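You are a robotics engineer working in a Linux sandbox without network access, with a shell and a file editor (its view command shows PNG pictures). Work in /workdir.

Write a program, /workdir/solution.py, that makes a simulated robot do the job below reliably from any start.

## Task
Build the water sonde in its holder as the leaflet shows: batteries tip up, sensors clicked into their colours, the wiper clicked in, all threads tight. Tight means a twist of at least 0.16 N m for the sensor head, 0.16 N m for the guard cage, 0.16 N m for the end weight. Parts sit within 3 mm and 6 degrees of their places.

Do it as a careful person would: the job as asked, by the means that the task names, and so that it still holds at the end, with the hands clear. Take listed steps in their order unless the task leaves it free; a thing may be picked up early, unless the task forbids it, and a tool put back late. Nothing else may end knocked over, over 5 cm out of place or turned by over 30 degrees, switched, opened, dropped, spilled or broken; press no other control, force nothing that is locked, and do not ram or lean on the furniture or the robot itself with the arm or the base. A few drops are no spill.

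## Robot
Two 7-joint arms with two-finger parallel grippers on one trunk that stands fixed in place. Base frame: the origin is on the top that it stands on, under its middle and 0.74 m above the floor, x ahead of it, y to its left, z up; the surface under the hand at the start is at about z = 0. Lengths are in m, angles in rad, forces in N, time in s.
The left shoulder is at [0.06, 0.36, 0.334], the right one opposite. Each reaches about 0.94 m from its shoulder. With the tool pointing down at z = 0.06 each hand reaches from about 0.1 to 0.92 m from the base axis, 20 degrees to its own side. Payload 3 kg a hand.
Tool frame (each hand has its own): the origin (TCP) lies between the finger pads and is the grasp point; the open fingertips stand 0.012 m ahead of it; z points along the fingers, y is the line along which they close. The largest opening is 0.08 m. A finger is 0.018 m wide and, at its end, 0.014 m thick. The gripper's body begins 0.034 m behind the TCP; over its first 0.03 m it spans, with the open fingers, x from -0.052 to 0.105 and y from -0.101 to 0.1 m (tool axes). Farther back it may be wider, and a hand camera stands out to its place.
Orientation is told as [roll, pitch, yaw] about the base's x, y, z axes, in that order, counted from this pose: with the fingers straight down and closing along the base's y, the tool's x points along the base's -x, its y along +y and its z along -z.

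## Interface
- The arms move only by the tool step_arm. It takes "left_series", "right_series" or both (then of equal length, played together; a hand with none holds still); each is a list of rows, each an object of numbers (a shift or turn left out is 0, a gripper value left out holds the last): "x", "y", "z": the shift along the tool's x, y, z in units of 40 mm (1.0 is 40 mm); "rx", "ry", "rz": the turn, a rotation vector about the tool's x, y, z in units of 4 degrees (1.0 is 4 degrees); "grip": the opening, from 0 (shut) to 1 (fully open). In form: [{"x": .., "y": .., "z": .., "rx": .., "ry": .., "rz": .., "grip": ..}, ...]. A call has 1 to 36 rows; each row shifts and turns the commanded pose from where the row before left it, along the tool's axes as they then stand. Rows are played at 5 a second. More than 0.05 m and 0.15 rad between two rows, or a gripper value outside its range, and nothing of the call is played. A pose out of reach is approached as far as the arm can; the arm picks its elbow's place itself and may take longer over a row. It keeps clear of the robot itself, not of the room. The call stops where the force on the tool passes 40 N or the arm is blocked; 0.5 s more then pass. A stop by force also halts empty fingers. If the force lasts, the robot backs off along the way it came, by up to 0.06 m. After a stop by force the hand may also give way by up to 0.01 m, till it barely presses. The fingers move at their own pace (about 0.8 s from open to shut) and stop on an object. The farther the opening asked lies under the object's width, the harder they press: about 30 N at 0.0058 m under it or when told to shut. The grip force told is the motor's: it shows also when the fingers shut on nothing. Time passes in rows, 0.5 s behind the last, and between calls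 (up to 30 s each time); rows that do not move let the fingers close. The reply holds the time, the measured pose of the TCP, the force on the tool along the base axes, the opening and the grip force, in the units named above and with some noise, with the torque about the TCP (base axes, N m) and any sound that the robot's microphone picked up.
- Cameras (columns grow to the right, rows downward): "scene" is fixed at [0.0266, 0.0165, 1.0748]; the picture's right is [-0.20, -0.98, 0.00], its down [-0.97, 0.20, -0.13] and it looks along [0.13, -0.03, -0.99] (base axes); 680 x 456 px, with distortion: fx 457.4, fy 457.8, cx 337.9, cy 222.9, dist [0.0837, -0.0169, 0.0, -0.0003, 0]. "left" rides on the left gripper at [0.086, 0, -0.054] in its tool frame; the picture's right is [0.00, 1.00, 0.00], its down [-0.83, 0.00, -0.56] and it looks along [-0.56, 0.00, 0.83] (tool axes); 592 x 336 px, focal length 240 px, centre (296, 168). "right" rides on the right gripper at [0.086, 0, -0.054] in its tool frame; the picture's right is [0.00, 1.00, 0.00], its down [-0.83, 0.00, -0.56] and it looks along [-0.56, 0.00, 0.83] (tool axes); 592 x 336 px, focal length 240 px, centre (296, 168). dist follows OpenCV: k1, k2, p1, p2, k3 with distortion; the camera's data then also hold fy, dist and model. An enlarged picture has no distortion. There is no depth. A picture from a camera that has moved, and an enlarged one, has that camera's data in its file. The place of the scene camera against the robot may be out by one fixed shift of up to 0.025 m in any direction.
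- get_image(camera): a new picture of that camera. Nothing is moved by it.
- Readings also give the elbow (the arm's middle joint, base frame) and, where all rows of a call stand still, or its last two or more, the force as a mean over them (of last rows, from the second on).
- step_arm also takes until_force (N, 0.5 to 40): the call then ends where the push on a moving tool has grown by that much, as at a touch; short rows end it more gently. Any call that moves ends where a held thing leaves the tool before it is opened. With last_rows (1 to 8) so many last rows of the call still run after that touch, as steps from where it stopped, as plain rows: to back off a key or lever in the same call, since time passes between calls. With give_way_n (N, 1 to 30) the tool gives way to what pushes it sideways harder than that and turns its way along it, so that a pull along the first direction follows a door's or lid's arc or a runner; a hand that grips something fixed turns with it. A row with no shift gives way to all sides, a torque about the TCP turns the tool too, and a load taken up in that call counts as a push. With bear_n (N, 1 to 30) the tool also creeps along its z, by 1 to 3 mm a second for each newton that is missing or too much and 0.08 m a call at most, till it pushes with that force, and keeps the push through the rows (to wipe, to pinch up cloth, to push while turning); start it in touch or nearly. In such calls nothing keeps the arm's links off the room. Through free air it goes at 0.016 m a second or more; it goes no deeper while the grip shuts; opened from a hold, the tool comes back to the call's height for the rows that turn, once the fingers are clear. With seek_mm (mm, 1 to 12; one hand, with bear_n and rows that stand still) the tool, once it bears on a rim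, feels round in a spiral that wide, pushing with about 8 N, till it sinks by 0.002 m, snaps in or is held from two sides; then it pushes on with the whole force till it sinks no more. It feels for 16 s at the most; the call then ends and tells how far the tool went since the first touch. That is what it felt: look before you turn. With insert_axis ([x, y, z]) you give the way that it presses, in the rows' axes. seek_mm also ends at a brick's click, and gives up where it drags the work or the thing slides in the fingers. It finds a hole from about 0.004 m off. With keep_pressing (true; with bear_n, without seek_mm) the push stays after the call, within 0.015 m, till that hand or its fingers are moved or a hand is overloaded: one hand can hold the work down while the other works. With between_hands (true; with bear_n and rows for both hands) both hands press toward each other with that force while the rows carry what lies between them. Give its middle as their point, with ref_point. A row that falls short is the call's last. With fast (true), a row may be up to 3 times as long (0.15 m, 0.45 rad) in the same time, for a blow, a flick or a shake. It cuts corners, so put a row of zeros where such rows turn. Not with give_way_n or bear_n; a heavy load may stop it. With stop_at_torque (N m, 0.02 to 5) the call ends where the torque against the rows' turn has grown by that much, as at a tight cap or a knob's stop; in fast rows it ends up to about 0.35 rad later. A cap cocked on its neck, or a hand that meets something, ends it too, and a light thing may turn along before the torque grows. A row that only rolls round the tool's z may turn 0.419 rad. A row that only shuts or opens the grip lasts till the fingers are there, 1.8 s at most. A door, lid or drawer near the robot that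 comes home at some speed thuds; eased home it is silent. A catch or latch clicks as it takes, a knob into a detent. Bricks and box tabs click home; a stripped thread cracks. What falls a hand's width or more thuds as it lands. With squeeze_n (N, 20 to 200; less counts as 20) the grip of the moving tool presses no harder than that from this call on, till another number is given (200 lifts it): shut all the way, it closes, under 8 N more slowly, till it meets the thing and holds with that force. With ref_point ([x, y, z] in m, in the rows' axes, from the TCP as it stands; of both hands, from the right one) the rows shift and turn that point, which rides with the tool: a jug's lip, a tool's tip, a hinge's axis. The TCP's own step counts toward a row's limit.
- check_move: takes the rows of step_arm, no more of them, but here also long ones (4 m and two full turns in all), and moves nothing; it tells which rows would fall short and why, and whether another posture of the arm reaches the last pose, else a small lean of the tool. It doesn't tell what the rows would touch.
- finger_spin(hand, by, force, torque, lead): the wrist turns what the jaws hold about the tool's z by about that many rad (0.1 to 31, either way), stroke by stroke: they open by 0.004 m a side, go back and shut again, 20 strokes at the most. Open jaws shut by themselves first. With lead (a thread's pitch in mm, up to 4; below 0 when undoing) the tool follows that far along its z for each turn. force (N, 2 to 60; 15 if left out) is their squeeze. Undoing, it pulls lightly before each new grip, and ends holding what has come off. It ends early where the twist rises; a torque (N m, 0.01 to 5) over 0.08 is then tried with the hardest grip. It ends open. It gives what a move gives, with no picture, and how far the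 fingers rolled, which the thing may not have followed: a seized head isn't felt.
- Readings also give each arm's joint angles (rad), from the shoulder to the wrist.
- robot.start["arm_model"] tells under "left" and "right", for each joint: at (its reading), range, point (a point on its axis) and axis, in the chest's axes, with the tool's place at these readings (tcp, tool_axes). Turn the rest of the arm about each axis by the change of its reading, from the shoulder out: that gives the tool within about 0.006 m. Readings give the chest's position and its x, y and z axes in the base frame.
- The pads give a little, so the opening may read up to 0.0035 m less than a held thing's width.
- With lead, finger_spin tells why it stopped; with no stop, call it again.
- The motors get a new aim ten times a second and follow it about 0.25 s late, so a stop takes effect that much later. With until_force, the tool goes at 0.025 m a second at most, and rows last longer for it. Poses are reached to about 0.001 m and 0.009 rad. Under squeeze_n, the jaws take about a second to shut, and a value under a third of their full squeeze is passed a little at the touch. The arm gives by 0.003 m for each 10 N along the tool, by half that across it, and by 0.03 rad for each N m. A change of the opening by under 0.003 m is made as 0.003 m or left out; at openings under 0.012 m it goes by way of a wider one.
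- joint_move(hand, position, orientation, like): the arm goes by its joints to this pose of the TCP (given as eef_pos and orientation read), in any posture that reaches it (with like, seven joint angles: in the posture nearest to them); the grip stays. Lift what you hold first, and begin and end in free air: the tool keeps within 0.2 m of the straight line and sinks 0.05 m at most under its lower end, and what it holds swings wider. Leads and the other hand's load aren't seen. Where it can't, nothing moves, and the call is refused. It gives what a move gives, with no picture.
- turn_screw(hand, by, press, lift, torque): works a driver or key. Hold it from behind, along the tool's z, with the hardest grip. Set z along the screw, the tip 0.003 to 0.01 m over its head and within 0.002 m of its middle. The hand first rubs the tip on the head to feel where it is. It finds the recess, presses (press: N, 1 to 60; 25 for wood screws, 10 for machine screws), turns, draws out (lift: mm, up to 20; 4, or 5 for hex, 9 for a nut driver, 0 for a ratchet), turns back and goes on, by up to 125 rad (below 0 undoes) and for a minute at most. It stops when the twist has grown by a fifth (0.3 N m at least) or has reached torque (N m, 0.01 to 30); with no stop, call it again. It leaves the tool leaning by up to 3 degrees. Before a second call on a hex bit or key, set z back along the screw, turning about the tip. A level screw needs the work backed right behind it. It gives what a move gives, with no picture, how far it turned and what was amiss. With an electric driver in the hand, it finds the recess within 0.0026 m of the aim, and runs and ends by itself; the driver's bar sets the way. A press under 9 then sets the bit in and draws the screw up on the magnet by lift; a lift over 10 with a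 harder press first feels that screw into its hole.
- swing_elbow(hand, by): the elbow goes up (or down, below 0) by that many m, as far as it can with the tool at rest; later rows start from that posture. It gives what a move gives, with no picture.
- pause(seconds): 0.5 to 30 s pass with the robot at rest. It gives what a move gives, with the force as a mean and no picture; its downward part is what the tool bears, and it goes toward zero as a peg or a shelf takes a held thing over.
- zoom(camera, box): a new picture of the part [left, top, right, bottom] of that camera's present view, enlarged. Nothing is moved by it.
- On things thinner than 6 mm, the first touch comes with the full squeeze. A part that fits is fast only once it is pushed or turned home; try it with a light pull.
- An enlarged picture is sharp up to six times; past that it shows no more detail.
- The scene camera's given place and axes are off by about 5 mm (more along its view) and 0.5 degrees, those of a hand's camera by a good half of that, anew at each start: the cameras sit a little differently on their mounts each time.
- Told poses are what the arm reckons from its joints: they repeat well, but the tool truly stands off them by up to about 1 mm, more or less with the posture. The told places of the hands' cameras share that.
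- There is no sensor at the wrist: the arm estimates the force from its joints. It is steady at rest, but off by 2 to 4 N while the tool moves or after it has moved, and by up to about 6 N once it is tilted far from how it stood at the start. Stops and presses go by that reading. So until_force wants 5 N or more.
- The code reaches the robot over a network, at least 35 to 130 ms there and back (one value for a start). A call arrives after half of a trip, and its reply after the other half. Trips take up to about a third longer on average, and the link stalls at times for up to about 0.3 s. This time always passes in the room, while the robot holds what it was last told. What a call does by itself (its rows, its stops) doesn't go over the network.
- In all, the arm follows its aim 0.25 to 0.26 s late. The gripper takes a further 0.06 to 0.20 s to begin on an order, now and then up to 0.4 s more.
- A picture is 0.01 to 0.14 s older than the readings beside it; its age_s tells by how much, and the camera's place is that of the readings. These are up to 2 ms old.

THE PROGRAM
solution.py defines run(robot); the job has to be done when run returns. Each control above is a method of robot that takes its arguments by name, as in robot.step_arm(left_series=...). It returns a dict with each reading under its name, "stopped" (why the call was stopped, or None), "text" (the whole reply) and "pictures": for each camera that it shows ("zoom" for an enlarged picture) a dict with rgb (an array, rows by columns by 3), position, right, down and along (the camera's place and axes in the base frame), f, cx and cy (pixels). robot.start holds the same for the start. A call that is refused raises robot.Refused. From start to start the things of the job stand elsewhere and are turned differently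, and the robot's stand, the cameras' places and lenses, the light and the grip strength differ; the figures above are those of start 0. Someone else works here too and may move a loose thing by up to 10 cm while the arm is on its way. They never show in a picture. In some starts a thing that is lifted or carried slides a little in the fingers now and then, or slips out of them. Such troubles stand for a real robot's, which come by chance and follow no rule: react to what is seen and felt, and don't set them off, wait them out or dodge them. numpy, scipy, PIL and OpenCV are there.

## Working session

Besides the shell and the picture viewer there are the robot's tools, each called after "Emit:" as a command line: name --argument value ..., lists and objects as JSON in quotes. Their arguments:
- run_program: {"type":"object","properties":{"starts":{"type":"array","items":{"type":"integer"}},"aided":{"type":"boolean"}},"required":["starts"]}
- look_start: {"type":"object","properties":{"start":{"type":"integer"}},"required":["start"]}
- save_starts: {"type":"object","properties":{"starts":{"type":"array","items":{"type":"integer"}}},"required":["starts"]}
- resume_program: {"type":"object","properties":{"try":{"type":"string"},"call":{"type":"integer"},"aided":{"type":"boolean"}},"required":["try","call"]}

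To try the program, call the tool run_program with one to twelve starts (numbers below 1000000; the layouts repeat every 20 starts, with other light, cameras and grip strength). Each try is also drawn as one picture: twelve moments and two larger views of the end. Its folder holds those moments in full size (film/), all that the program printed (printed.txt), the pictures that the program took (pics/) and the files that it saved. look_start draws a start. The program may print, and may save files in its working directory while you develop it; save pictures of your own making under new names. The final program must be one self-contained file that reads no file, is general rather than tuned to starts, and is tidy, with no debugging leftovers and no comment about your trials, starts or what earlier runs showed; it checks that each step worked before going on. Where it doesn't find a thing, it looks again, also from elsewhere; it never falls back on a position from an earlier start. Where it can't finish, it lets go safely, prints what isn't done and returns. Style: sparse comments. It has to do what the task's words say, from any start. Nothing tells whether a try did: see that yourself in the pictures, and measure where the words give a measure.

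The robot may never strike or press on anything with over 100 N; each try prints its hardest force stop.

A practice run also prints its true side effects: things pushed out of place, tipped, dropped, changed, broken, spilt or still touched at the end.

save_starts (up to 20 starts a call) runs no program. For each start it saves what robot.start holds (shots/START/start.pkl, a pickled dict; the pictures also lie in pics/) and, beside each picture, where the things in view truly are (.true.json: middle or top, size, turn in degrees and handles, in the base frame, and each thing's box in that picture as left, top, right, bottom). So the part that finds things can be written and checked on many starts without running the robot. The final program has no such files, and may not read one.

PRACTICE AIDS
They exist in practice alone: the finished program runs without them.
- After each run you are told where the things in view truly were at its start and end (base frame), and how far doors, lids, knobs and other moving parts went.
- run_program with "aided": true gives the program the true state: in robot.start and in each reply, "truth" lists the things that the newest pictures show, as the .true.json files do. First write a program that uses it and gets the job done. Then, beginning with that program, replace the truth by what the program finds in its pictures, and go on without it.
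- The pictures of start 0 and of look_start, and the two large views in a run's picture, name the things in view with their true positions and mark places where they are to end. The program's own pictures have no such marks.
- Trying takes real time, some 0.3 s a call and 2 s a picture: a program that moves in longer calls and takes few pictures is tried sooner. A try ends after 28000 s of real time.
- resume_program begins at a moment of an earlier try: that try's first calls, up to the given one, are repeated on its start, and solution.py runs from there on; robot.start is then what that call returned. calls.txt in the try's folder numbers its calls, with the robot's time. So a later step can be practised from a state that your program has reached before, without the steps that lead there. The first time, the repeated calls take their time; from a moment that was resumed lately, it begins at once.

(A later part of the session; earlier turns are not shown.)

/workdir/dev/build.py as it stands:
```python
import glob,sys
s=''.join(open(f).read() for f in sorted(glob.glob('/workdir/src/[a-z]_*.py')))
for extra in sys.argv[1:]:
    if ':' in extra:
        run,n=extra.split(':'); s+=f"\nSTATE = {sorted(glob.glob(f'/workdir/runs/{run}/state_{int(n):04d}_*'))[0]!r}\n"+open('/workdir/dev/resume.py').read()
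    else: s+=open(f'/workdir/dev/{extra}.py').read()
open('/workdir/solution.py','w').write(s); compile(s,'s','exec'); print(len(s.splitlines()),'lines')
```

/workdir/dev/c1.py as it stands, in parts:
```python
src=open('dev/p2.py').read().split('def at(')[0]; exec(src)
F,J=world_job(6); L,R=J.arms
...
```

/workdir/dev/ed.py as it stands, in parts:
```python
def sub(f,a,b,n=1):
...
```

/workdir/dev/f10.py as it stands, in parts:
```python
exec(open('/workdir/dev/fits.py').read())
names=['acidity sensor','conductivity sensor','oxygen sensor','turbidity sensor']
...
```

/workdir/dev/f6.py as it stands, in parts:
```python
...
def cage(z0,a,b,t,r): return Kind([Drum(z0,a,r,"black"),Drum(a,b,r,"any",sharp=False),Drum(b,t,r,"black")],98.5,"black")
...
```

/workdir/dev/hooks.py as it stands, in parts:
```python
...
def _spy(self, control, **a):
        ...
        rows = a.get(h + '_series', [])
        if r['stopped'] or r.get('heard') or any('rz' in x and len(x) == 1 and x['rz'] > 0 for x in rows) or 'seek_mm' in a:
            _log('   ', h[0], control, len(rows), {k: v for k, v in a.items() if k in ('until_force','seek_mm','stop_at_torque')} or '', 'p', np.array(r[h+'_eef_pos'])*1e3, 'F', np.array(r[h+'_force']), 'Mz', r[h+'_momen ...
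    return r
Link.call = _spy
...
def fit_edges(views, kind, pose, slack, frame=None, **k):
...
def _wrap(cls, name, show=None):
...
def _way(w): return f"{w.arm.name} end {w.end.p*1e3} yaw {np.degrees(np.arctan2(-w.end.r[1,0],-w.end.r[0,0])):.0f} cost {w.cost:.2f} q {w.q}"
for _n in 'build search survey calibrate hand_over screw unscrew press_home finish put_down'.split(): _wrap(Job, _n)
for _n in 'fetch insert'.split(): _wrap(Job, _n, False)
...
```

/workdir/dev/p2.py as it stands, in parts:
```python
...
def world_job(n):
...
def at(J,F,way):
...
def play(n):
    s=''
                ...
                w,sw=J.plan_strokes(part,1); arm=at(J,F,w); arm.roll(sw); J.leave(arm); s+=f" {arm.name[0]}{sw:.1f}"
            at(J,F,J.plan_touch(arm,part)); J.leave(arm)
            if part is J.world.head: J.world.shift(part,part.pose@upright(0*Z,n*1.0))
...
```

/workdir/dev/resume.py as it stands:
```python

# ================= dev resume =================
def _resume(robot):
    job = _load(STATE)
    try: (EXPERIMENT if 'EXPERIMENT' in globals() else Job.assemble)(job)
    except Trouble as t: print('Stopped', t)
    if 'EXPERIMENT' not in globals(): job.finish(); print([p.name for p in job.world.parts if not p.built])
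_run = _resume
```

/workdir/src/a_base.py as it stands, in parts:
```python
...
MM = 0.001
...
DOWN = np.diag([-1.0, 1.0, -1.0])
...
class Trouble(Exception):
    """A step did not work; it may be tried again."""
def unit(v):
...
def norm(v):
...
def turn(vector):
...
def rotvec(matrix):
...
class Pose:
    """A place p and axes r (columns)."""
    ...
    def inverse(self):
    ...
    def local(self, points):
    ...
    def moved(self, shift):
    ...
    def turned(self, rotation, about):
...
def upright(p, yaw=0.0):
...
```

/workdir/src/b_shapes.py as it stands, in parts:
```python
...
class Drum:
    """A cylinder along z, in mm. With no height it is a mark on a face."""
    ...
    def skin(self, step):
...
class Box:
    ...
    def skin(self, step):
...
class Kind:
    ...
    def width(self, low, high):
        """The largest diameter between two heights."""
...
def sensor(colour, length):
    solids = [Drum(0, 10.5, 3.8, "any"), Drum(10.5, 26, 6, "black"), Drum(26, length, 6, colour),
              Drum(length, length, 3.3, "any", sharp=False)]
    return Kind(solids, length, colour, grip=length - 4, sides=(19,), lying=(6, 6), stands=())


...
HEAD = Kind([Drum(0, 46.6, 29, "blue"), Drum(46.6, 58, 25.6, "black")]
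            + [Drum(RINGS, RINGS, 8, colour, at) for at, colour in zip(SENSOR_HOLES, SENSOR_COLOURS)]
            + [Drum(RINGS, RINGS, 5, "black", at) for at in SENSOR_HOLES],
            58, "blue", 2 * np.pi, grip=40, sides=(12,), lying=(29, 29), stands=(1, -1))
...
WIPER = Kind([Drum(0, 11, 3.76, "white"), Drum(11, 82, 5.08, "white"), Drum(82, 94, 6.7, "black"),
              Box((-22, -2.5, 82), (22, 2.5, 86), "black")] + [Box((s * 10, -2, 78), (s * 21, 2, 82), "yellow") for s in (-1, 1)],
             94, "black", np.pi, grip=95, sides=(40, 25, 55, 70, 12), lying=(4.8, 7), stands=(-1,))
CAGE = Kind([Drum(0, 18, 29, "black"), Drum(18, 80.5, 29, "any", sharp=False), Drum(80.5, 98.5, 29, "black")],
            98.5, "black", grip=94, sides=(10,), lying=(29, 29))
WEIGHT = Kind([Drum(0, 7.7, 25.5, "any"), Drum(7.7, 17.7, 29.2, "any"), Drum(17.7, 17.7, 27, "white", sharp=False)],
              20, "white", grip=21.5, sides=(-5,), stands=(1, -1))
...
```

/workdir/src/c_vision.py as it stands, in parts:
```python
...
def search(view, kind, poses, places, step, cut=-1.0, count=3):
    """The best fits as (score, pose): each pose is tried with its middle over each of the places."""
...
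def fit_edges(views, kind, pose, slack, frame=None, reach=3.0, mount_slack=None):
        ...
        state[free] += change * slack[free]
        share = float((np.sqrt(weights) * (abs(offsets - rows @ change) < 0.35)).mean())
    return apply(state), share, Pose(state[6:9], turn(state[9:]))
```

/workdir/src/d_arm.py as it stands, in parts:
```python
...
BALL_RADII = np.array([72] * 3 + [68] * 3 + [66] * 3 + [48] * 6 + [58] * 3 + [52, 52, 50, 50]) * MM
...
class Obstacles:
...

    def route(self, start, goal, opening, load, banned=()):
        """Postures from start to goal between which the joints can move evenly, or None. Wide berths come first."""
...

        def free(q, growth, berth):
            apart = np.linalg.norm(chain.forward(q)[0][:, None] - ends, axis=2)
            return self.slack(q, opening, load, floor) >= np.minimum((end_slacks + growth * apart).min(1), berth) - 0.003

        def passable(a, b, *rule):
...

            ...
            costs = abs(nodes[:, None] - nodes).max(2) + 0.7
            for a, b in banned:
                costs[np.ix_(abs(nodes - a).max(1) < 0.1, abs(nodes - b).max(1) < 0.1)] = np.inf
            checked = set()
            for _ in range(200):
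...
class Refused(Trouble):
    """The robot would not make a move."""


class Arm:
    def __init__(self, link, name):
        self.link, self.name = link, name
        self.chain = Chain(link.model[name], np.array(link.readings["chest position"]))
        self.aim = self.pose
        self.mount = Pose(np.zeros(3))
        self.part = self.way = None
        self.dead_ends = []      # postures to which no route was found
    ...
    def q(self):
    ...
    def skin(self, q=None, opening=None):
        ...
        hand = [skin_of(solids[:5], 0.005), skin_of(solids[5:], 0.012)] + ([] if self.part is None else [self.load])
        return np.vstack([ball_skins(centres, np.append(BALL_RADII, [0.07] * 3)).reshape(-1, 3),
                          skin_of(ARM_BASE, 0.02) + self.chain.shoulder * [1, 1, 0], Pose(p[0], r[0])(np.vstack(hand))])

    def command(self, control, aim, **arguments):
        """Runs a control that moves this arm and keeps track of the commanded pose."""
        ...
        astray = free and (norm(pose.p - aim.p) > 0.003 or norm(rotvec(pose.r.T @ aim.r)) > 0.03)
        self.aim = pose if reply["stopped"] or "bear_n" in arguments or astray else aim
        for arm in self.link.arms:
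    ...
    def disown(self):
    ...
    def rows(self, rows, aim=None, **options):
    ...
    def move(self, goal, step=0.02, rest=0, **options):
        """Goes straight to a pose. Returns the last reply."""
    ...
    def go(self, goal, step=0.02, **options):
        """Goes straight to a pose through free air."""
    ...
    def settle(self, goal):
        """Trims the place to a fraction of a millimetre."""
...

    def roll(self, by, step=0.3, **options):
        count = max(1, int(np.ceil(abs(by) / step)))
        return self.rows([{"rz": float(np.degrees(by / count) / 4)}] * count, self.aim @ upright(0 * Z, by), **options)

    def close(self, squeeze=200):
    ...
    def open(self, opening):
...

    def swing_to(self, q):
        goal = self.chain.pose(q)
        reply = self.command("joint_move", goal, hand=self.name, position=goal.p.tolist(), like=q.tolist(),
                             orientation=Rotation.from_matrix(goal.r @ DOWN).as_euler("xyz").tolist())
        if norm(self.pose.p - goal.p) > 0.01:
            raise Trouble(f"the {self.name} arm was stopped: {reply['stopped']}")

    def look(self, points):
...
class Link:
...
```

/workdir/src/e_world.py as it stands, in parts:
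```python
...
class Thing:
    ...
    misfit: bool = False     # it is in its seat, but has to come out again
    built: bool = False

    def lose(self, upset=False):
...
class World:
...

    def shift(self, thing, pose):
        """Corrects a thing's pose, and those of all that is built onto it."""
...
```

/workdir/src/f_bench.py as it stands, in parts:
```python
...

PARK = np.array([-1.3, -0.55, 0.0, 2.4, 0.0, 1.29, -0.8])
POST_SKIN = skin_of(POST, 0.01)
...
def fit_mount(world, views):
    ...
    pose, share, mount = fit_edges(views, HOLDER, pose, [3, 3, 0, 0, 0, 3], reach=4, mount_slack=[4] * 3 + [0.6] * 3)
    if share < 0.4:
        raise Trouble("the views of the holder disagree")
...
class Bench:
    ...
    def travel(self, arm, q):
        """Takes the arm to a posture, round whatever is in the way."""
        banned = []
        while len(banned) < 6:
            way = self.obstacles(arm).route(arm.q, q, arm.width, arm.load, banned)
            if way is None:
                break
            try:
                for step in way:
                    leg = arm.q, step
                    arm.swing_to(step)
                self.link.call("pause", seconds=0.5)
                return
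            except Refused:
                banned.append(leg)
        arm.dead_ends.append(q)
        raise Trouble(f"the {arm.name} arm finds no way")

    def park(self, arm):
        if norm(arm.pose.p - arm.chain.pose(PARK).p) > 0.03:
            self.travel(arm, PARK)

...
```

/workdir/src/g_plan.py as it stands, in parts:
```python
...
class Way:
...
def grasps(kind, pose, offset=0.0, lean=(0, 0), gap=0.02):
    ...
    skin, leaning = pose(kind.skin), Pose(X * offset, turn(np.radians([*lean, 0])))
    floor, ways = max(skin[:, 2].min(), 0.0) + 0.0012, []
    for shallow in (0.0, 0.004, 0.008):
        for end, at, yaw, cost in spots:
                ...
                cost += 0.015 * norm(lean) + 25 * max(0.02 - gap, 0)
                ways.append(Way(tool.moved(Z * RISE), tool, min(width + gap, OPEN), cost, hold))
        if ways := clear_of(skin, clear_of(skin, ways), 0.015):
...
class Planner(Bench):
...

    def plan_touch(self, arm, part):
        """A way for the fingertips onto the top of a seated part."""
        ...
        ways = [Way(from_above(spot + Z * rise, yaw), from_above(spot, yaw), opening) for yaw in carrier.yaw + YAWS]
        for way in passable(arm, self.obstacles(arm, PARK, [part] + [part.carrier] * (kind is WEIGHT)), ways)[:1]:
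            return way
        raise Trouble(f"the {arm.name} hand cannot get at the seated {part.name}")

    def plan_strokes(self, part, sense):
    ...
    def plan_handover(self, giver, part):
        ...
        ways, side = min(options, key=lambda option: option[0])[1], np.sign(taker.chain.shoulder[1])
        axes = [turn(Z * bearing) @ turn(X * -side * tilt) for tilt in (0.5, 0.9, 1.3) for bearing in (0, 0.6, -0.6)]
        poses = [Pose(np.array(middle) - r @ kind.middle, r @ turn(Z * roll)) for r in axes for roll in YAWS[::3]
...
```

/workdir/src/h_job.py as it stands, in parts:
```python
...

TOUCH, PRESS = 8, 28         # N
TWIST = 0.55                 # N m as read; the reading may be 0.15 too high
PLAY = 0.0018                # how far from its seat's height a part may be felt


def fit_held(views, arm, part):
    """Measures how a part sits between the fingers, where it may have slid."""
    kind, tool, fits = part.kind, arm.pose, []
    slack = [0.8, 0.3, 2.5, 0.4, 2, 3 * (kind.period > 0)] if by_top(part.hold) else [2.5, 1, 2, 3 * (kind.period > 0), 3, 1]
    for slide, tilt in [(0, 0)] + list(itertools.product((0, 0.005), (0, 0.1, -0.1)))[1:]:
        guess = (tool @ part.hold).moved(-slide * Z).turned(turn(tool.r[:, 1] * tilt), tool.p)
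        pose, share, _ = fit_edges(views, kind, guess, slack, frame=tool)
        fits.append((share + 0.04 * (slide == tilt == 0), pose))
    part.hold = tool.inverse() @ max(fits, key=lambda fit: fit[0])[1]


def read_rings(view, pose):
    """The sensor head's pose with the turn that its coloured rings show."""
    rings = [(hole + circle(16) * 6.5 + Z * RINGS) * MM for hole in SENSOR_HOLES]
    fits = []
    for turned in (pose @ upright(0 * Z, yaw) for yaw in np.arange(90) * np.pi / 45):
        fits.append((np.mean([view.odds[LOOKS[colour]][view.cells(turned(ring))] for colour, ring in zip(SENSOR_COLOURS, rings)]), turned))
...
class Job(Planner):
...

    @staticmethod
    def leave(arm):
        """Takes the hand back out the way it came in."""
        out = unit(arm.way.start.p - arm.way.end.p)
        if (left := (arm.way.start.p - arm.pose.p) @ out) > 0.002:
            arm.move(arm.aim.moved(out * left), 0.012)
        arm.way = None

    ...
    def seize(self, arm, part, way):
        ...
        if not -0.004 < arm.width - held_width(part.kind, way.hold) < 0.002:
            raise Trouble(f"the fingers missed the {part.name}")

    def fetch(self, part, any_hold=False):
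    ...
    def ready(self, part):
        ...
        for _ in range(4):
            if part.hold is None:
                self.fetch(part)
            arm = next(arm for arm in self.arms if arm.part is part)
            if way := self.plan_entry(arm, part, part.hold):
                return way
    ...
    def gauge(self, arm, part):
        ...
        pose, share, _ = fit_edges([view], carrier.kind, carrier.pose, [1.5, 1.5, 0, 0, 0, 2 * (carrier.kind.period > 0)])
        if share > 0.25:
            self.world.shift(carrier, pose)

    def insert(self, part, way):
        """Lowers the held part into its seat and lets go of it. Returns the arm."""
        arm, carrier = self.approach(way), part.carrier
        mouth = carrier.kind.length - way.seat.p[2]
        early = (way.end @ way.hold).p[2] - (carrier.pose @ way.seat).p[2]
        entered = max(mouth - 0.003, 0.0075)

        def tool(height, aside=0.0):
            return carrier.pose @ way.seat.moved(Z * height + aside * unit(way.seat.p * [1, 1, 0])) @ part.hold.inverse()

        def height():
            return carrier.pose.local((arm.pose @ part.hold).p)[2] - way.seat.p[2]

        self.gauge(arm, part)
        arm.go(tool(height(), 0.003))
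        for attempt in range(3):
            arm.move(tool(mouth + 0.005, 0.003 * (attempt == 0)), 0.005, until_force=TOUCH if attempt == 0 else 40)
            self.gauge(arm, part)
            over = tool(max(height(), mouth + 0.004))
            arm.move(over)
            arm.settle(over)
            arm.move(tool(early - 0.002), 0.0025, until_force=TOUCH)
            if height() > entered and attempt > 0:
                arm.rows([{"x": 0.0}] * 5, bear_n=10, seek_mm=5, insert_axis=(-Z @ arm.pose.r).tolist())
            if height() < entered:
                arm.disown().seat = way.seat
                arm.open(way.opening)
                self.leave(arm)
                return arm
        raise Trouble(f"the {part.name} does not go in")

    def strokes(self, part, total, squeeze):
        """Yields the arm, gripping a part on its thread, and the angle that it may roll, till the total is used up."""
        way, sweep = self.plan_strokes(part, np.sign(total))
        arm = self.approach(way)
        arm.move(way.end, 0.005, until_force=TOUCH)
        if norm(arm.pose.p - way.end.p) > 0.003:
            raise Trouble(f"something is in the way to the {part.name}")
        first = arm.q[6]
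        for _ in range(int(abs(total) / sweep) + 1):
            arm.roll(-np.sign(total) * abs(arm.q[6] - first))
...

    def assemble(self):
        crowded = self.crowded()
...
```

```bash
cd /workdir && python3 - <<'E'
import sys; sys.path.insert(0,'dev')
from ed import sub
sub('src/b_shapes.py','[Drum(0, 10.5, 3.8, "any"), Drum(10.5, 26, 6, "black"), Drum(26, length, 6, colour),','[Drum(1, 12, 3.7, "any"), Drum(12, 28, 6.05, "black"), Drum(28, length, 6.05, colour),')
sub('src/b_shapes.py','sides=(19,)','sides=(20,)')
sub('src/c_vision.py','(np.sqrt(weights) * (abs(offsets - rows @ change) < 0.35)).mean()','(np.sqrt(weights) * np.exp(-((offsets - rows @ change) / 0.6) ** 2)).mean()')
sub('src/f_bench.py','if share < 0.4:','if share < 0.45:')
sub('src/f_bench.py','PARK = np.array([-1.3, -0.55, 0.0, 2.4, 0.0, 1.29, -0.8])','PARK = np.array([-2.0, -0.35, 0.0, 2.3, 0.0, 1.19, -0.8])')
sub('src/f_bench.py','''        banned = []
        while len(banned) < 6:
            way = self.obstacles(arm).route(arm.q, q, arm.width, arm.load, banned)
            if way is None:
                break
            try:
                for step in way:
                    leg = arm.q, step
                    arm.swing_to(step)
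                self.link.call("pause", seconds=0.5)
                return
            except Refused:
                banned.append(leg)
''','''        blocked = []
        while len(blocked) < 3 and (way := self.obstacles(arm).route(arm.q, q, arm.width, arm.load, blocked)):
            try:
                for step in way:
                    arm.swing_to(step)
                self.link.call("pause", seconds=0.5)
                return
            except Blocked as block:
                blocked.append(block.posture)
''')
sub('src/f_bench.py','''    def park(self, arm):
        if norm(arm.pose.p - arm.chain.pose(PARK).p) > 0.03:
''','''    @staticmethod
    def parked(arm):
        return norm(arm.pose.p - arm.chain.pose(PARK).p) < 0.03

    def park(self, arm):
        if not self.parked(arm):
''')
sub('src/d_arm.py','def route(self, start, goal, opening, load, banned=()):','def route(self, start, goal, opening, load, blocked=()):')
sub('src/d_arm.py','''            return self.slack(q, opening, load, floor) >= np.minimum((end_slacks + growth * apart).min(1), berth) - 0.003
''','''            roomy = self.slack(q, opening, load, floor) >= np.minimum((end_slacks + growth * apart).min(1), berth) - 0.003
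            return roomy & np.all([abs(q - posture)[:, :4].max(1) > 0.06 for posture in blocked], 0)
''')
sub('src/d_arm.py','''            for a, b in banned:
                costs[np.ix_(abs(nodes - a).max(1) < 0.1, abs(nodes - b).max(1) < 0.1)] = np.inf
''','')
sub('src/d_arm.py','''    """The robot would not make a move."""
''','''    """The robot would not make a move."""


class Blocked(Trouble):
    """An arm cannot get to a posture on its route."""

    def __init__(self, posture):
        super().__init__("the way is blocked")
        self.posture = posture
''')
sub('src/d_arm.py','''        goal = self.chain.pose(q)
        reply = self.command("joint_move", goal, hand=self.name, position=goal.p.tolist(), like=q.tolist(),
                             orientation=Rotation.from_matrix(goal.r @ DOWN).as_euler("xyz").tolist())
        if norm(self.pose.p - goal.p) > 0.01:
            raise Trouble(f"the {self.name} arm was stopped: {reply['stopped']}")
''','''        """Moves the joints evenly to a posture. Close to the other arm, where that is refused, it goes in short straight pieces."""
        goal = self.chain.pose(q)
        try:
            self.command("joint_move", goal, hand=self.name, position=goal.p.tolist(), like=q.tolist(),
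                         orientation=Rotation.from_matrix(goal.r @ DOWN).as_euler("xyz").tolist())
        except Refused:
            if halvings and (norm(goal.p - self.pose.p) > 0.07 or norm(rotvec(goal.r.T @ self.pose.r)) > 0.4):
                self.swing_to((self.q + q) / 2, halvings - 1)
                self.swing_to(q, halvings - 1)
            else:
                self.move(goal)
        if norm(self.pose.p - goal.p) > 0.01:
            raise Blocked(q)
''')
sub('src/d_arm.py','def swing_to(self, q):','def swing_to(self, q, halvings=4):')
sub('src/d_arm.py','''    def roll(self, by, step=0.3, **options):
        count = max(1, int(np.ceil(abs(by) / step)))
        return self.rows([{"rz": float(np.degrees(by / count) / 4)}] * count, self.aim @ upright(0 * Z, by), **options)
''','''    def roll(self, by, **options):
        count = max(1, int(np.ceil(abs(by) / 0.3)))
        return self.rows([{"rz": float(np.degrees(by / count) / 4)}] * count, self.aim @ upright(0 * Z, by), **options)

    def spin(self, by, **options):
        reply = self.command("finger_spin", self.aim, hand=self.name, by=by, **options)
        self.aim = self.pose
        return reply
''')
sub('src/d_arm.py','self.aim = pose if reply["stopped"] or "bear_n" in arguments or astray else aim','self.aim = pose if reply["stopped"] or astray else aim')
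sub('src/d_arm.py','np.append(BALL_RADII, [0.07] * 3)','np.append(BALL_RADII, [0.075] * 3)')
sub('src/g_plan.py','''    floor, ways = max(skin[:, 2].min(), 0.0) + 0.0012, []
''','''    floor, rise, ways = max(skin[:, 2].min(), 0.0) + 0.0012, max(RISE, np.ptp(skin[:, 2]) + 0.02), []
''')
sub('src/g_plan.py','ways.append(Way(tool.moved(Z * RISE), tool,','ways.append(Way(tool.moved(Z * rise), tool,')
sub('src/g_plan.py','def plan_touch(self, arm, part):','def plan_touch(self, part):')
sub('src/g_plan.py','''        for way in passable(arm, self.obstacles(arm, PARK, [part] + [part.carrier] * (kind is WEIGHT)), ways)[:1]:
            return way
        raise Trouble(f"the {arm.name} hand cannot get at the seated {part.name}")
''','''        for arm in sorted(self.arms, key=self.parked):
            for way in passable(arm, self.obstacles(arm, PARK, [part] + [part.carrier] * (kind is WEIGHT)), ways):
                return way
        raise Trouble(f"no hand can get at the seated {part.name}")
''')
sub('src/g_plan.py','for tilt in (0.5, 0.9, 1.3) for','for tilt in (0.5, 0.9, 1.3, 1.6) for')
sub('src/e_world.py','''    built: bool = False
''','''    turned: bool = False     # its thread has been worked on since it was put in
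    built: bool = False
''')
sub('dev/p2.py','J.plan_touch(arm,part)); J.leave(arm)','(w:=J.plan_touch(part))); J.leave(w.arm)')
E
python3 - <<'E'
s=open('/workdir/src/h_job.py').read()
a=s.index('TOUCH, PRESS'); b=s.index('def read_rings')
s=s[:a]+'''TOUCH, PRESS = 8, 28         # N
TWIST = 0.4                  # N m, with room for the error of its reading
PITCH, TURNS = 0.002, 3      # of all three threads
PLAY = 0.0018                # how far from its seat's height a part may be felt
# Where a part's foot tries for its hole, in mm along the tool's x and y.
PROBES = np.array([(0, 0), (0, 0), (2, 0), (-2, 0), (0, 1.5), (0, -1.5), (4, 0), (-4, 0)]) * MM


def fit_held(views, arm, part):
    """Measures how a part sits between the fingers, where it may have slid."""
    kind, tool, fits = part.kind, arm.pose, []
    slack = [0.8, 0.3, 2.5, 0.4, 2, 3 * (kind.period > 0)] if by_top(part.hold) else [2.5, 1, 2, 3 * (kind.period > 0), 3, 1]
    rolls = (0, 0.19, -0.19) if kind is WIPER and not by_top(part.hold) else (0,)
    for roll, slide, tilt in itertools.product(rolls, (0, 0.005), (0, 0.08, -0.08, 0.16, -0.16)):
        guess = (tool @ part.hold @ upright(0 * Z, roll)).moved(-slide * Z).turned(turn(tool.r[:, 1] * tilt), tool.p)
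        pose, share, _ = fit_edges(views, kind, guess, slack, frame=tool)
        fits.append((share + (slide == tilt == 0) * (0.15 if kind is WIPER else 0.04), pose))
    part.hold = tool.inverse() @ max(fits, key=lambda fit: fit[0])[1]


'''+s[b:]
a=s.index('    def insert(self'); b=s.index('    def assemble')
s=s[:a]+'''    def insert(self, part, way):
        """Lowers the held part into its seat and lets go of it."""
        arm, carrier = self.approach(way), part.carrier
        mouth = carrier.kind.length - way.seat.p[2]
        early = (way.end @ way.hold).p[2] - (carrier.pose @ way.seat).p[2]
        entered = max(mouth - 0.003, 0.0075)

        def tool(height, aside=0.0):
            return carrier.pose @ way.seat.moved(Z * height + aside * unit(way.seat.p * [1, 1, 0])) @ part.hold.inverse()

        def height():
            return carrier.pose.local((arm.pose @ part.hold).p)[2] - way.seat.p[2]

        self.gauge(arm, part)
        arm.go(tool(height(), 0.003))
        if arm.move(tool(mouth + 0.005, 0.003), 0.005, until_force=TOUCH)["stopped"] and height() > mouth + 0.012:
            raise Trouble(f"something is in the way of the {part.name}")
        for probe in PROBES:
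            if not probe.any():
                self.gauge(arm, part)
            aside = arm.pose.r[:, :2] @ probe
            over = tool(max(height(), mouth + 0.004)).moved(aside)
            arm.move(over)
            arm.settle(over)
            arm.move(tool(early - 0.002).moved(aside), 0.0025, until_force=TOUCH)
            if height() < entered:
                arm.disown().seat, part.turned = way.seat, False
                arm.open(way.opening)
                self.leave(arm)
                return
            arm.move(arm.aim.moved(Z * 0.005))
        raise Trouble(f"the {part.name} does not go in")

    def touch_top(self, part):
        """Feels for a seated part's top with the fingertips and presses it home. Returns how much too high it stays."""
        way = self.plan_touch(part)
        arm = self.approach(way)
        felt = arm.move(way.end.moved(-0.007 * Z), 0.0015, until_force=TOUCH)["stopped"]
        high = arm.pose.p[2] - way.end.p[2]
        if felt and (part.joint == "click" and high < 0.007 or part.joint == "push" and high > PLAY):
            arm.move(Pose(np.append(arm.aim.p[:2], way.end.p[2] - 0.012), arm.aim.r), 0.0012, until_force=PRESS)
            high = arm.pose.p[2] - way.end.p[2]
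        self.leave(arm)
        if not felt:
            part.lose(upset=True)
            raise Trouble(f"the {part.name} is not in its seat")
        part.pose = (part.carrier.pose @ part.seat).moved(Z * high * (high > PLAY))
        return high

    def strokes(self, part, total, squeeze, **options):
        """Turns a part on its thread in long strokes. Returns the arm, open round it, and its room to roll either way."""
        sense, left, stops = np.sign(total), abs(total), 0
        way, sweep = self.plan_strokes(part, sense)
        arm = self.approach(way)
        arm.move(way.end, 0.005, until_force=TOUCH)
        if norm(arm.pose.p - way.end.p) > 0.003:
            raise Trouble(f"something is in the way to the {part.name}")
        first, part.turned = arm.q[6], True
        while left > 0.1 and stops < 3:
            arm.roll(-sense * abs(arm.q[6] - first))
            arm.settle(Pose(way.end.p, arm.aim.r))
            arm.close(squeeze)
            if arm.width < part.kind.width(0, part.kind.length) - 0.01:
                part.lose(upset=True)
                raise Trouble(f"the {part.name} is not on its thread")
            arm.move(arm.aim.moved(-0.0015 * sense * Z))
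            stops += bool(arm.roll(sense * min(left, sweep), **options)["stopped"])
            left -= max(abs(arm.q[6] - first), 0.1)
            arm.open(way.opening)
        arm.roll(sense * (sweep / 2 - abs(arm.q[6] - first)))
        arm.settle(Pose(way.end.p, arm.aim.r))
        return arm, sweep / 2

    def screw(self, part):
        """Runs a part down its thread, then tightens it till a further try no longer turns it."""
        if part.kind is CAGE and not part.turned and self.touch_top(part) < PITCH * TURNS / 2:
            part.pose, part.misfit = part.pose @ Pose(Z * CAGE.length, DOWN), True
            raise Trouble("the guard cage has its plain end down")
        arm, room = self.strokes(part, 2 * np.pi * TURNS - 1.2, 20, stop_at_torque=TWIST)
        middle = arm.aim
        for _ in range(int(12 / min(room, 1.0))):
            reply = arm.spin(min(room, 1.0), force=30, torque=TWIST, lead=PITCH / MM)
            if "torque asked" in (reply["stopped"] or "") and reply["fingers rolled"] < 0.15:
                self.leave(arm)
                return
            arm.move(middle)
        part.misfit = True
        raise Trouble(f"the {part.name} does not get tight")

    def unscrew(self, part):
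        self.leave(self.strokes(part, -2 * np.pi * TURNS - 1.5, 40)[0])
        part.turned = False
        self.touch_top(part)

    def inspect_head(self):
        head, arm = self.world.head, min(self.arms, key=self.parked)
        if not self.visit(arm, [viewpoint(head.middle + 0.03 * Z, yaw, 0.22) for yaw in YAWS[::3]]):
            raise Trouble("the sensor head cannot be looked at")
        view = self.look(arm, head.skin, [head])
        head.pose = fit_edges([view], HEAD, read_rings(view, head.pose), [1.5, 1.5, 0, 0, 0, 4])[0]
        head.seat = head.carrier.pose.inverse() @ head.pose

    def fit(self, part):
        """Takes a part from where it is to its place, and checks it there."""
        if part.misfit and part.turned:
            self.unscrew(part)
        if part.seat is None or part.misfit:
            self.insert(part, self.ready(part))
        if part.joint == "thread":
            self.screw(part)
        if (high := self.touch_top(part)) > PLAY:
            part.misfit = True
            raise Trouble(f"the {part.name} stands {high / MM:.0f} mm too high")
        if part.kind is HEAD:
            self.inspect_head()
        part.built = True

    def build(self, part):
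        """Fits one part, starting again from wherever a mishap leaves it."""
        searches = tries_in_hand = 0
        for _ in range(10):
            try:
                if part.pose is None:
                    searches += 1
                    self.search(part, searches)
                return self.fit(part)
            except Trouble as trouble:
                print(f"Trying again: {trouble}.")
                self.withdraw()
                if isinstance(trouble, Slipped):
                    self.world.expect_in_seat(part)
                tries_in_hand = (tries_in_hand + 1) * (part.hold is not None)
                if tries_in_hand > (0 if 1 in part.kind.stands else 1):
                    self.empty_hands()
        raise Trouble(f"the {part.name} could not be fitted")

'''+s[b:]
s=s.replace("if share > 0.25:","if share > 0.3:")
s=s.replace('''            raise Trouble(f"the fingers missed the {part.name}")
''','''            if part.hold is None:
                part.lose(upset=True)
            raise Trouble(f"the fingers missed the {part.name}")
''')
open('/workdir/src/h_job.py','w').write(s)
import sys; sys.path.insert(0,'/workdir/dev')
from ed import sub
sub('src/e_world.py','''    def shift(self, thing, pose):''','''    def expect_in_seat(self, part):
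        """A part that was lost right over a seat is taken to be in it, which is felt for next."""
        for point in self.free_seats(part):
            if part.pose is None and norm((part.carrier.pose(point) - part.lost_at)[:2]) < 0.008:
                part.seat, part.turned = Pose(point), False
                part.pose = part.carrier.pose @ Pose([*point[:2], part.carrier.kind.length])

    def shift(self, thing, pose):''')
sub('dev/hooks.py',"'build search survey calibrate hand_over screw unscrew press_home finish put_down'.split(): _wrap(Job, _n)","'build search survey calibrate hand_over screw unscrew finish put_down'.split(): _wrap(Job, _n)\n_wrap(Job, 'touch_top', lambda r: f'high {r*1e3:.1f}')")
sub('dev/hooks.py',"r.get('heard') or '')\n","r.get('heard') or '', r.get('fingers rolled', ''))\n")
sub('dev/hooks.py',"or 'seek_mm' in a:","or control == 'finger_spin':")
sub('dev/hooks.py',"sh[:7]","sh[0], max(sh), sh.index(max(sh))")
E
time (python3 dev/p2.py 6 0 1 2 4 & python3 dev/p2.py 9 5 8 13; wait)
```

```text
6 {} bat:l0.2/0.0 dry:r0.2/0.0 bat:r0.5/0.5 bat:r0.6/0.6 bat:r0.8/0.5 bat:r2.3(0, -42)/1.4 sen:l0.2/0.0 l5.3 red:l0.5/-0.2 yel:l0.2/-0.0 gre:l0.3/0.3 whi:l0.2/0.2 wip:l0.5>z0.22,0.5/0.5 gua:r1.1(15, 0)>z0.30,0.3/0.0 l5.3 end:r0.9/0.6 r5.3 sim 407s cpu 22
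9 {} bat:l0.2/0.0 dry:r0.2/0.0 bat:r0.5/0.5 bat:l0.6/0.5 bat:l0.5/0.5 bat:r0.6/0.5 sen:r0.0/0.0 r5.3 red:r0.3/-0.2 yel:r0.2/-0.0 gre:l0.1/-0.1 whi:l0.2/0.1 wip:l3.5REST[0.56 0.44]l0.6>z0.22,0.5/0.5 gua:l0.8(-15, 0)>z0.21,0.3/0.0 r5.3 end:l0.9(0, -12)/0.6 l5.3 sim 449s cpu 25
0 {'guard cage': 2.1} MOVE guard cage(0, 0)[ 0.42 -0.45] bat:r1.1(0, -12)/0.1 dry:r0.0/0.0 bat:r0.5/0.5 bat:l0.6/0.5 bat:l0.6/0.5 bat:r0.6/0.5 sen:r0.9/0.0 r5.3 red:l0.5/-0.2 yel:l0.2/-0.0 gre:l-0.0/-0.1 whi:l0.2/0.1 wip:l4.0(0, 42)REST[0.41 0.44]l1.1>z0.22,0.5/0.5 gua:r0.8>z0.30,0.3/0.0 l5.3 end:l0.7/0.5 l5.3 sim 458s cpu 21
5 {} bat:r0.2/0.0 dry:l0.2/0.1 bat:l2.3(0, 42)/0.9 bat:l0.6/0.5 bat:l0.7/0.7 bat:r0.6/0.5 sen:r0.0/0.0 r5.3 red:r0.4/-0.1 yel:l0.3/0.0 gre:r0.1/0.0 whi:r0.2/0.2 wip:r0.5>z0.22,0.5/0.5 gua:l0.5>z0.21,0.3/0.0 r5.3 end:l0.7/0.5 l5.3 sim 435s cpu 21
1 {} bat:r0.2/0.0 dry:r0.0/0.0 bat:r0.5/0.5 bat:r0.5/0.5 bat:r0.6/0.5 bat:r0.9/0.9 sen:l0.2/0.0 l5.3 red:l0.5/-0.2 yel:l0.2/-0.1 gre:l0.1/0.1 whi:l0.2/0.1 wip:r1.2(0, 12)>z0.22,0.7/0.4 gua:l0.5>z0.30,0.3/0.0 r5.3 end:r0.6/0.5 r5.3 sim 393s cpu 19
8 {} bat:l0.2/0.0 dry:r0.2/0.0 bat:r0.5/0.5 bat:r0.5/0.5 bat:r0.7/0.5 bat:l1.4(0, 22)/0.9 sen:r0.2/0.0 r5.3 red:l0.6/-0.1 yel:l0.2/-0.0 gre:l-0.0/-0.1 whi:l0.2/0.1 wip:l1.5>z0.21,0.6/0.5 gua:l0.6>z0.30,0.3/0.0 r5.3 end:l0.7/0.6 l5.3 sim 448s cpu 27
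2 {} bat:r0.2/0.0 dry:r0.0/0.0 bat:r0.5/0.5 bat:r0.5/0.5 bat:r0.7/0.5 bat:r1.4/0.9 sen:r0.3/0.0 r5.3 red:l0.7/0.2 yel:l0.5/0.3 gre:l-0.0/-0.0 whi:l0.3/0.2 wip:l1.2>z0.21,0.6/0.5 gua:r0.9>z0.30,0.3/0.1 l5.3 end:r1.7(0, -22)/0.6 r5.3 sim 388s cpu 28
13 {} bat:l0.2/0.0 dry:r0.3/0.2 bat:r0.6/0.6 bat:l0.6/0.5 bat:r1.6/0.8 bat:l0.9/0.5 sen:l0.2/0.0 l5.3 red:l0.5/-0.2 yel:l0.2/-0.1 gre:l0.9(0, -12)/0.2 whi:l0.2/0.2 wip:r1.3(0, 12)>z0.22,0.3/0.4 gua:l0.5>z0.30,0.2/0.0 r5.3 end:r1.1(0, 22)/0.6 r5.3 sim 433s cpu 35
4 {} bat:r0.3/0.2 dry:l0.2/0.0 bat:l0.5/0.5 bat:l0.5/0.5 bat:l0.5/0.5 bat:r1.2/0.8 sen:l0.8/0.0 l5.3 red:l1.0(0, 22)/-0.1 yel:r0.5(0, 12)/-0.0 gre:r1.1(0, -12)/0.1 whi:l0.5(0, -12)/0.2 wip:r0.6>z0.22,0.5/0.5 gua:l0.8>z0.30,0.3/0.1 r5.3 end:l0.7/0.5 l5.3 sim 443s cpu 29
real	1m59.564s
user	3m45.589s
sys	0m0.582s
```

```bash
cd /workdir && cat > dev/p3.py <<'E'
# flipping the cage from its seat
exec(open('dev/p2.py').read().split('def play(')[0])
for n in sys.argv[1:]:
    F,J=world_job(int(n)); W=J.world; cage=W.cage
    with W.at_turn_of(cage):
        cage.seat=Pose(cage.seats[0]*MM); cage.pose=W.head.pose@cage.seat@Pose(Z*CAGE.length,DOWN); cage.misfit=True
        way,style=J.plan_pick(cage); arm=at(J,F,way); arm.open(held_width(CAGE,way.hold)); arm.part,cage.hold,cage.seat=cage,way.hold,None; J.leave(arm)
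        print(n,arm.name,way.cost,style,way.end.p,way.start.p,cage.hold.p,end=' | ')
        q,w=J.plan_handover(arm,cage); J.travel(arm,q); tk=at(J,F,w); print(w.end.p,w.end.axis,round(w.cost,2),w.q,q,J.plan_entry(tk,cage,w.hold) is not None)
E
python3 dev/p3.py 0 1 6 9 2 && python3 dev/build.py hooks
```

```text
0 right 0.5904978528417315 (0.0, (0, 0), 0.02) [ 0.28 -0.    0.21] [ 0.28 -0.    0.32] [ 0.    0.   -0.01] | [ 0.4  -0.18  0.19] [ 0.   -0.96 -0.27] 0.58 [ 1.    0.25 -0.21  2.35  2.17  0.98  1.28] [-0.66  0.53  0.28  2.53  1.19  1.75  0.15] True
1 right 0.580481232208738 (0.0, (0, 0), 0.02) [ 0.38 -0.1   0.21] [ 0.38 -0.1   0.32] [ 0.    0.   -0.01] | [ 0.26 -0.18  0.27] [ 0.54 -0.8  -0.27] 1.0 [ 1.5  -0.15 -0.19  2.58 -2.59  0.66 -1.18] [-0.26  0.27  0.02  2.56  0.82  2.06 -2.12] True
6 left 0.587805326552379 (0.0, (0, 0), 0.02) [0.33 0.   0.21] [0.33 0.   0.32] [ 0.    0.   -0.01] | [0.26 0.18 0.27] [ 0.54  0.8  -0.27] 1.0 [ 1.5  -0.15 -0.19  2.58 -2.59  0.66 -1.18] [-0.26  0.27  0.02  2.56  0.82  2.06  1.02] True
9 left 0.5830937351731059 (0.0, (0, 0), 0.02) [0.38 0.05 0.21] [0.38 0.05 0.32] [ 0.    0.   -0.01] | [0.26 0.18 0.27] [ 0.54  0.8  -0.27] 0.99 [ 1.5  -0.15 -0.19  2.58 -2.59  0.66 -1.18] [-0.26  0.27  0.02  2.56  0.82  2.06  1.02] True
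2 right 0.5919406176893927 (0.0, (0, 0), 0.02) [0.29 0.05 0.21] [0.29 0.05 0.32] [ 0.    0.   -0.01] | [ 0.4  -0.18  0.19] [ 0.   -0.96 -0.27] 0.54 [ 0.96  0.25 -0.17  2.35  2.16  0.97 -1.08] [-0.66  0.53  0.28  2.53  1.19  1.75  0.15] True
2017 lines
```

Emit:
run_program --starts '[1,6,9,0]' --aided true

```text
start 1: the program ran to its end; ended at 1121 s after 617 calls; force stops 1, the hardest at 40 N; side effects: none; picture: runs/029_start1/film.png
truly, at the start (base frame, m): battery housing middle [0.381, 0.078, 0.037], turned -158.0 degrees; green battery middle [0.361, 0.345, 0.025], turned -70.0 degrees; green battery middle [0.468, -0.167, 0.025], turned -174.0 degrees; green battery middle [0.348, 0.295, 0.025], turned 109.0 degrees; green battery middle [0.315, 0.111, 0.025], turned -42.0 degrees; drying capsule middle [0.501, 0.137, 0.036], turned -87.0 degrees; sensor head middle [0.248, -0.107, 0.029], turned 7.0 degrees; acidity sensor middle [0.353, -0.271, 0.032], turned -96.0 degrees; conductivity sensor middle [0.404, -0.322, 0.036], turned -96.0 degrees; oxygen sensor middle [0.348, -0.316, 0.04], turned -96.0 degrees; turbidity sensor middle [0.408, -0.277, 0.044], turned -96.0 degrees; wiper middle [0.438, -0.533, 0.006], turned -71.0 degrees; guard cage middle [0.168, -0.222, 0.029], turned -164.0 degrees; end weight middle [0.512, -0.336, 0.01], turned -59.0 degrees; sensor block middle [0.376, -0.319, 0.015], turned -96.0 degrees; sample bottle middle [0.76, -0.52, 0.068], turned -107.0 degrees
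truly, at the end (base frame, m): battery housing middle [0.38, -0.1, 0.045], turned -179.0 degrees; sensor head middle [0.38, -0.1, 0.099], turned 0.0 degrees; acidity sensor middle [0.396, -0.1, 0.144], turned 144.0 degrees; conductivity sensor middle [0.38, -0.084, 0.148], turned -20.0 degrees; oxygen sensor middle [0.363, -0.1, 0.152], turned -6.0 degrees; turbidity sensor middle [0.38, -0.117, 0.156], turned 39.0 degrees; wiper middle [0.38, -0.1, 0.164], turned -179.0 degrees; guard cage middle [0.38, -0.1, 0.165], turned 46.0 degrees; end weight middle [0.38, -0.1, 0.218], turned -43.0 degrees
The sonde is built.

start 6: the program ran to its end; ended at 448 s after 308 calls; force stops 0; side effects: none; picture: runs/029_start6/film.png
truly, at the start (base frame, m): battery housing middle [0.439, 0.156, 0.037], turned -44.0 degrees; green battery middle [0.226, 0.023, 0.025], turned 81.0 degrees; green battery middle [0.17, 0.327, 0.025], turned 172.0 degrees; green battery middle [0.294, 0.107, 0.025], turned 131.0 degrees; green battery middle [0.109, 0.186, 0.025], turned 100.0 degrees; drying capsule middle [0.318, 0.172, 0.036], turned -82.0 degrees; sensor head middle [0.177, -0.04, 0.029], turned 56.0 degrees; acidity sensor middle [0.347, -0.21, 0.032], turned -59.0 degrees; conductivity sensor middle [0.418, -0.22, 0.036], turned -59.0 degrees; oxygen sensor middle [0.37, -0.248, 0.04], turned -59.0 degrees; turbidity sensor middle [0.395, -0.181, 0.044], turned -59.0 degrees; wiper middle [0.215, -0.19, 0.006], turned -47.0 degrees; guard cage middle [0.439, 0.036, 0.029], turned -53.0 degrees; end weight middle [0.424, -0.077, 0.01], turned 106.0 degrees; leaflet middle [0.637, 0.011, 0.133], turned -91.0 degrees; sample bottle middle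 [0.71, -0.42, 0.068], turned -107.0 degrees
truly, at the end (base frame, m): battery housing middle [0.331, 0.0, 0.045], turned -90.0 degrees; green battery middle [0.315, 0.0, 0.073], turned -125.0 degrees; green battery middle [0.17, 0.327, 0.025], turned 172.0 degrees; green battery middle [0.346, 0.0, 0.073], turned 162.0 degrees; green battery middle [0.33, -0.016, 0.073], turned 40.0 degrees; drying capsule middle [0.331, 0.0, 0.079], turned -67.0 degrees; sensor head middle [0.177, -0.04, 0.029], turned 56.0 degrees; acidity sensor middle [0.347, -0.21, 0.032], turned -59.0 degrees; conductivity sensor middle [0.418, -0.22, 0.036], turned -59.0 degrees; oxygen sensor middle [0.37, -0.248, 0.04], turned -59.0 degrees; turbidity sensor middle [0.395, -0.181, 0.044], turned -59.0 degrees; wiper middle [0.215, -0.19, 0.006], turned -47.0 degrees; guard cage middle [0.439, 0.036, 0.029], turned -53.0 degrees; end weight middle [0.424, -0.077, 0.01], turned 106.0 degrees
Trying again: something is in the way to the battery.
Trying again: something is in the way to the battery.
Trying again: something is in the way to the battery.
Trying again: something is in the way to the battery.
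Trying again: something is in the way to the battery.
Trying again: something is in the way to the battery.
Trying again: something is in the way to the battery.
Trying again: something is in the way to the battery.
Trying again: something is in the way to the battery.
Trying again: something is in the way to the battery.
Stopped: the battery could not be fitted.
Not done: battery, sensor head, red sensor, yellow sensor, green sensor, white sensor, wiper, guard cage, end weight.

start 9: the program ran to its end; ended at 1328 s after 746 calls; force stops 0; side effects: none; picture: runs/029_start9/film.png
truly, at the start (base frame, m): battery housing middle [0.451, 0.158, 0.037], turned 52.0 degrees; green battery middle [0.516, 0.364, 0.025], turned 16.0 degrees; green battery middle [0.364, 0.189, 0.025], turned -114.0 degrees; green battery middle [0.499, 0.323, 0.025], turned -152.0 degrees; green battery middle [0.298, 0.289, 0.025], turned -61.0 degrees; drying capsule middle [0.414, 0.253, 0.036], turned -76.0 degrees; sensor head middle [0.235, 0.07, 0.029], turned 35.0 degrees; acidity sensor middle [0.392, -0.125, 0.032], turned -96.0 degrees; conductivity sensor middle [0.443, -0.176, 0.036], turned -96.0 degrees; oxygen sensor middle [0.387, -0.17, 0.04], turned -96.0 degrees; turbidity sensor middle [0.447, -0.131, 0.044], turned -96.0 degrees; wiper middle [0.145, -0.222, 0.006], turned 123.0 degrees; guard cage middle [0.503, -0.023, 0.029], turned -141.0 degrees; end weight middle [0.372, -0.41, 0.01], turned 0.0 degrees; leaflet middle [0.687, 0.077, 0.133], turned -87.0 degrees; sensor block middle [0.415, -0.173, 0.015], turned -96.0 degrees
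truly, at the end (base frame, m): battery housing middle [0.38, 0.05, 0.045], turned 1.0 degrees; green battery middle [0.365, 0.049, 0.073], turned 34.0 degrees; green battery middle [0.38, 0.066, 0.073], turned -167.0 degrees; sensor head middle [0.38, 0.05, 0.099], turned -15.0 degrees; acidity sensor middle [0.396, 0.046, 0.144], turned 97.0 degrees; conductivity sensor middle [0.384, 0.066, 0.148], turned -22.0 degrees; oxygen sensor middle [0.364, 0.054, 0.152], turned -24.0 degrees; turbidity sensor middle [0.376, 0.034, 0.156], turned -142.0 degrees; wiper middle [0.38, 0.05, 0.164], turned -14.0 degrees; guard cage middle [0.38, 0.05, 0.165], turned -47.0 degrees; end weight middle [0.38, 0.05, 0.218], turned 28.0 degrees
Trying again: the fingers missed the sensor head.
Trying again: the guard cage has its plain end down.
The sonde is built.

start 0: the program ran to its end; ended at 850 s after 495 calls; force stops 0; side effects: none; picture: runs/029_start0/film.png
truly, at the start (base frame, m): battery housing middle [0.111, 0.22, 0.037], turned -62.0 degrees; green battery middle [0.226, 0.195, 0.025], turned -17.0 degrees; green battery middle [0.426, -0.026, 0.025], turned -160.0 degrees; green battery middle [0.451, 0.222, 0.025], turned -110.0 degrees; green battery middle [0.374, 0.037, 0.025], turned -11.0 degrees; drying capsule middle [0.266, 0.25, 0.036], turned -89.0 degrees; sensor head middle [0.126, 0.12, 0.029], turned -100.0 degrees; acidity sensor middle [0.345, -0.163, 0.032], turned -118.0 degrees; conductivity sensor middle [0.373, -0.229, 0.036], turned -118.0 degrees; oxygen sensor middle [0.324, -0.203, 0.04], turned -118.0 degrees; turbidity sensor middle [0.394, -0.189, 0.044], turned -118.0 degrees; wiper middle [0.2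, -0.373, 0.006], turned 138.0 degrees; guard cage middle [0.134, 0.018, 0.029], turned 8.0 degrees; end weight middle [0.357, 0.116, 0.01], turned -92.0 degrees; leaflet middle [0.584, -0.036, 0.133], turned -93.0 degrees; cell block middle [0.265, 0.295, 0.012], turned -89.0 degrees
truly, at the end (base frame, m): battery housing middle [0.28, 0.0, 0.045], turned 91.0 degrees; green battery middle [0.281, -0.016, 0.073], turned 147.0 degrees; green battery middle [0.296, 0.0, 0.073], turned -55.0 degrees; sensor head middle [0.28, 0.0, 0.099], turned -164.0 degrees; acidity sensor middle [0.264, -0.005, 0.144], turned 56.0 degrees; conductivity sensor middle [0.285, -0.016, 0.148], turned 28.0 degrees; oxygen sensor middle [0.296, 0.005, 0.152], turned -72.0 degrees; turbidity sensor middle [0.276, 0.016, 0.156], turned -42.0 degrees; wiper middle [0.28, 0.0, 0.164], turned 19.0 degrees; guard cage middle [0.134, 0.018, 0.029], turned 8.0 degrees; end weight middle [0.357, 0.116, 0.01], turned -92.0 degrees
Trying again: no hand can get at the guard cage.
Trying again: no hand can get at the guard cage.
Trying again: no hand can get at the guard cage.
Trying again: no hand can get at the guard cage.
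Trying again: no hand can get at the guard cage.
Trying again: no hand can get at the guard cage.
Trying again: no hand can get at the guard cage.
Trying again: no hand can get at the guard cage.
Trying again: no hand can get at the guard cage.
Trying again: no hand can get at the guard cage.
Stopped: the guard cage could not be fitted.
Not done: guard cage, end weight.
```

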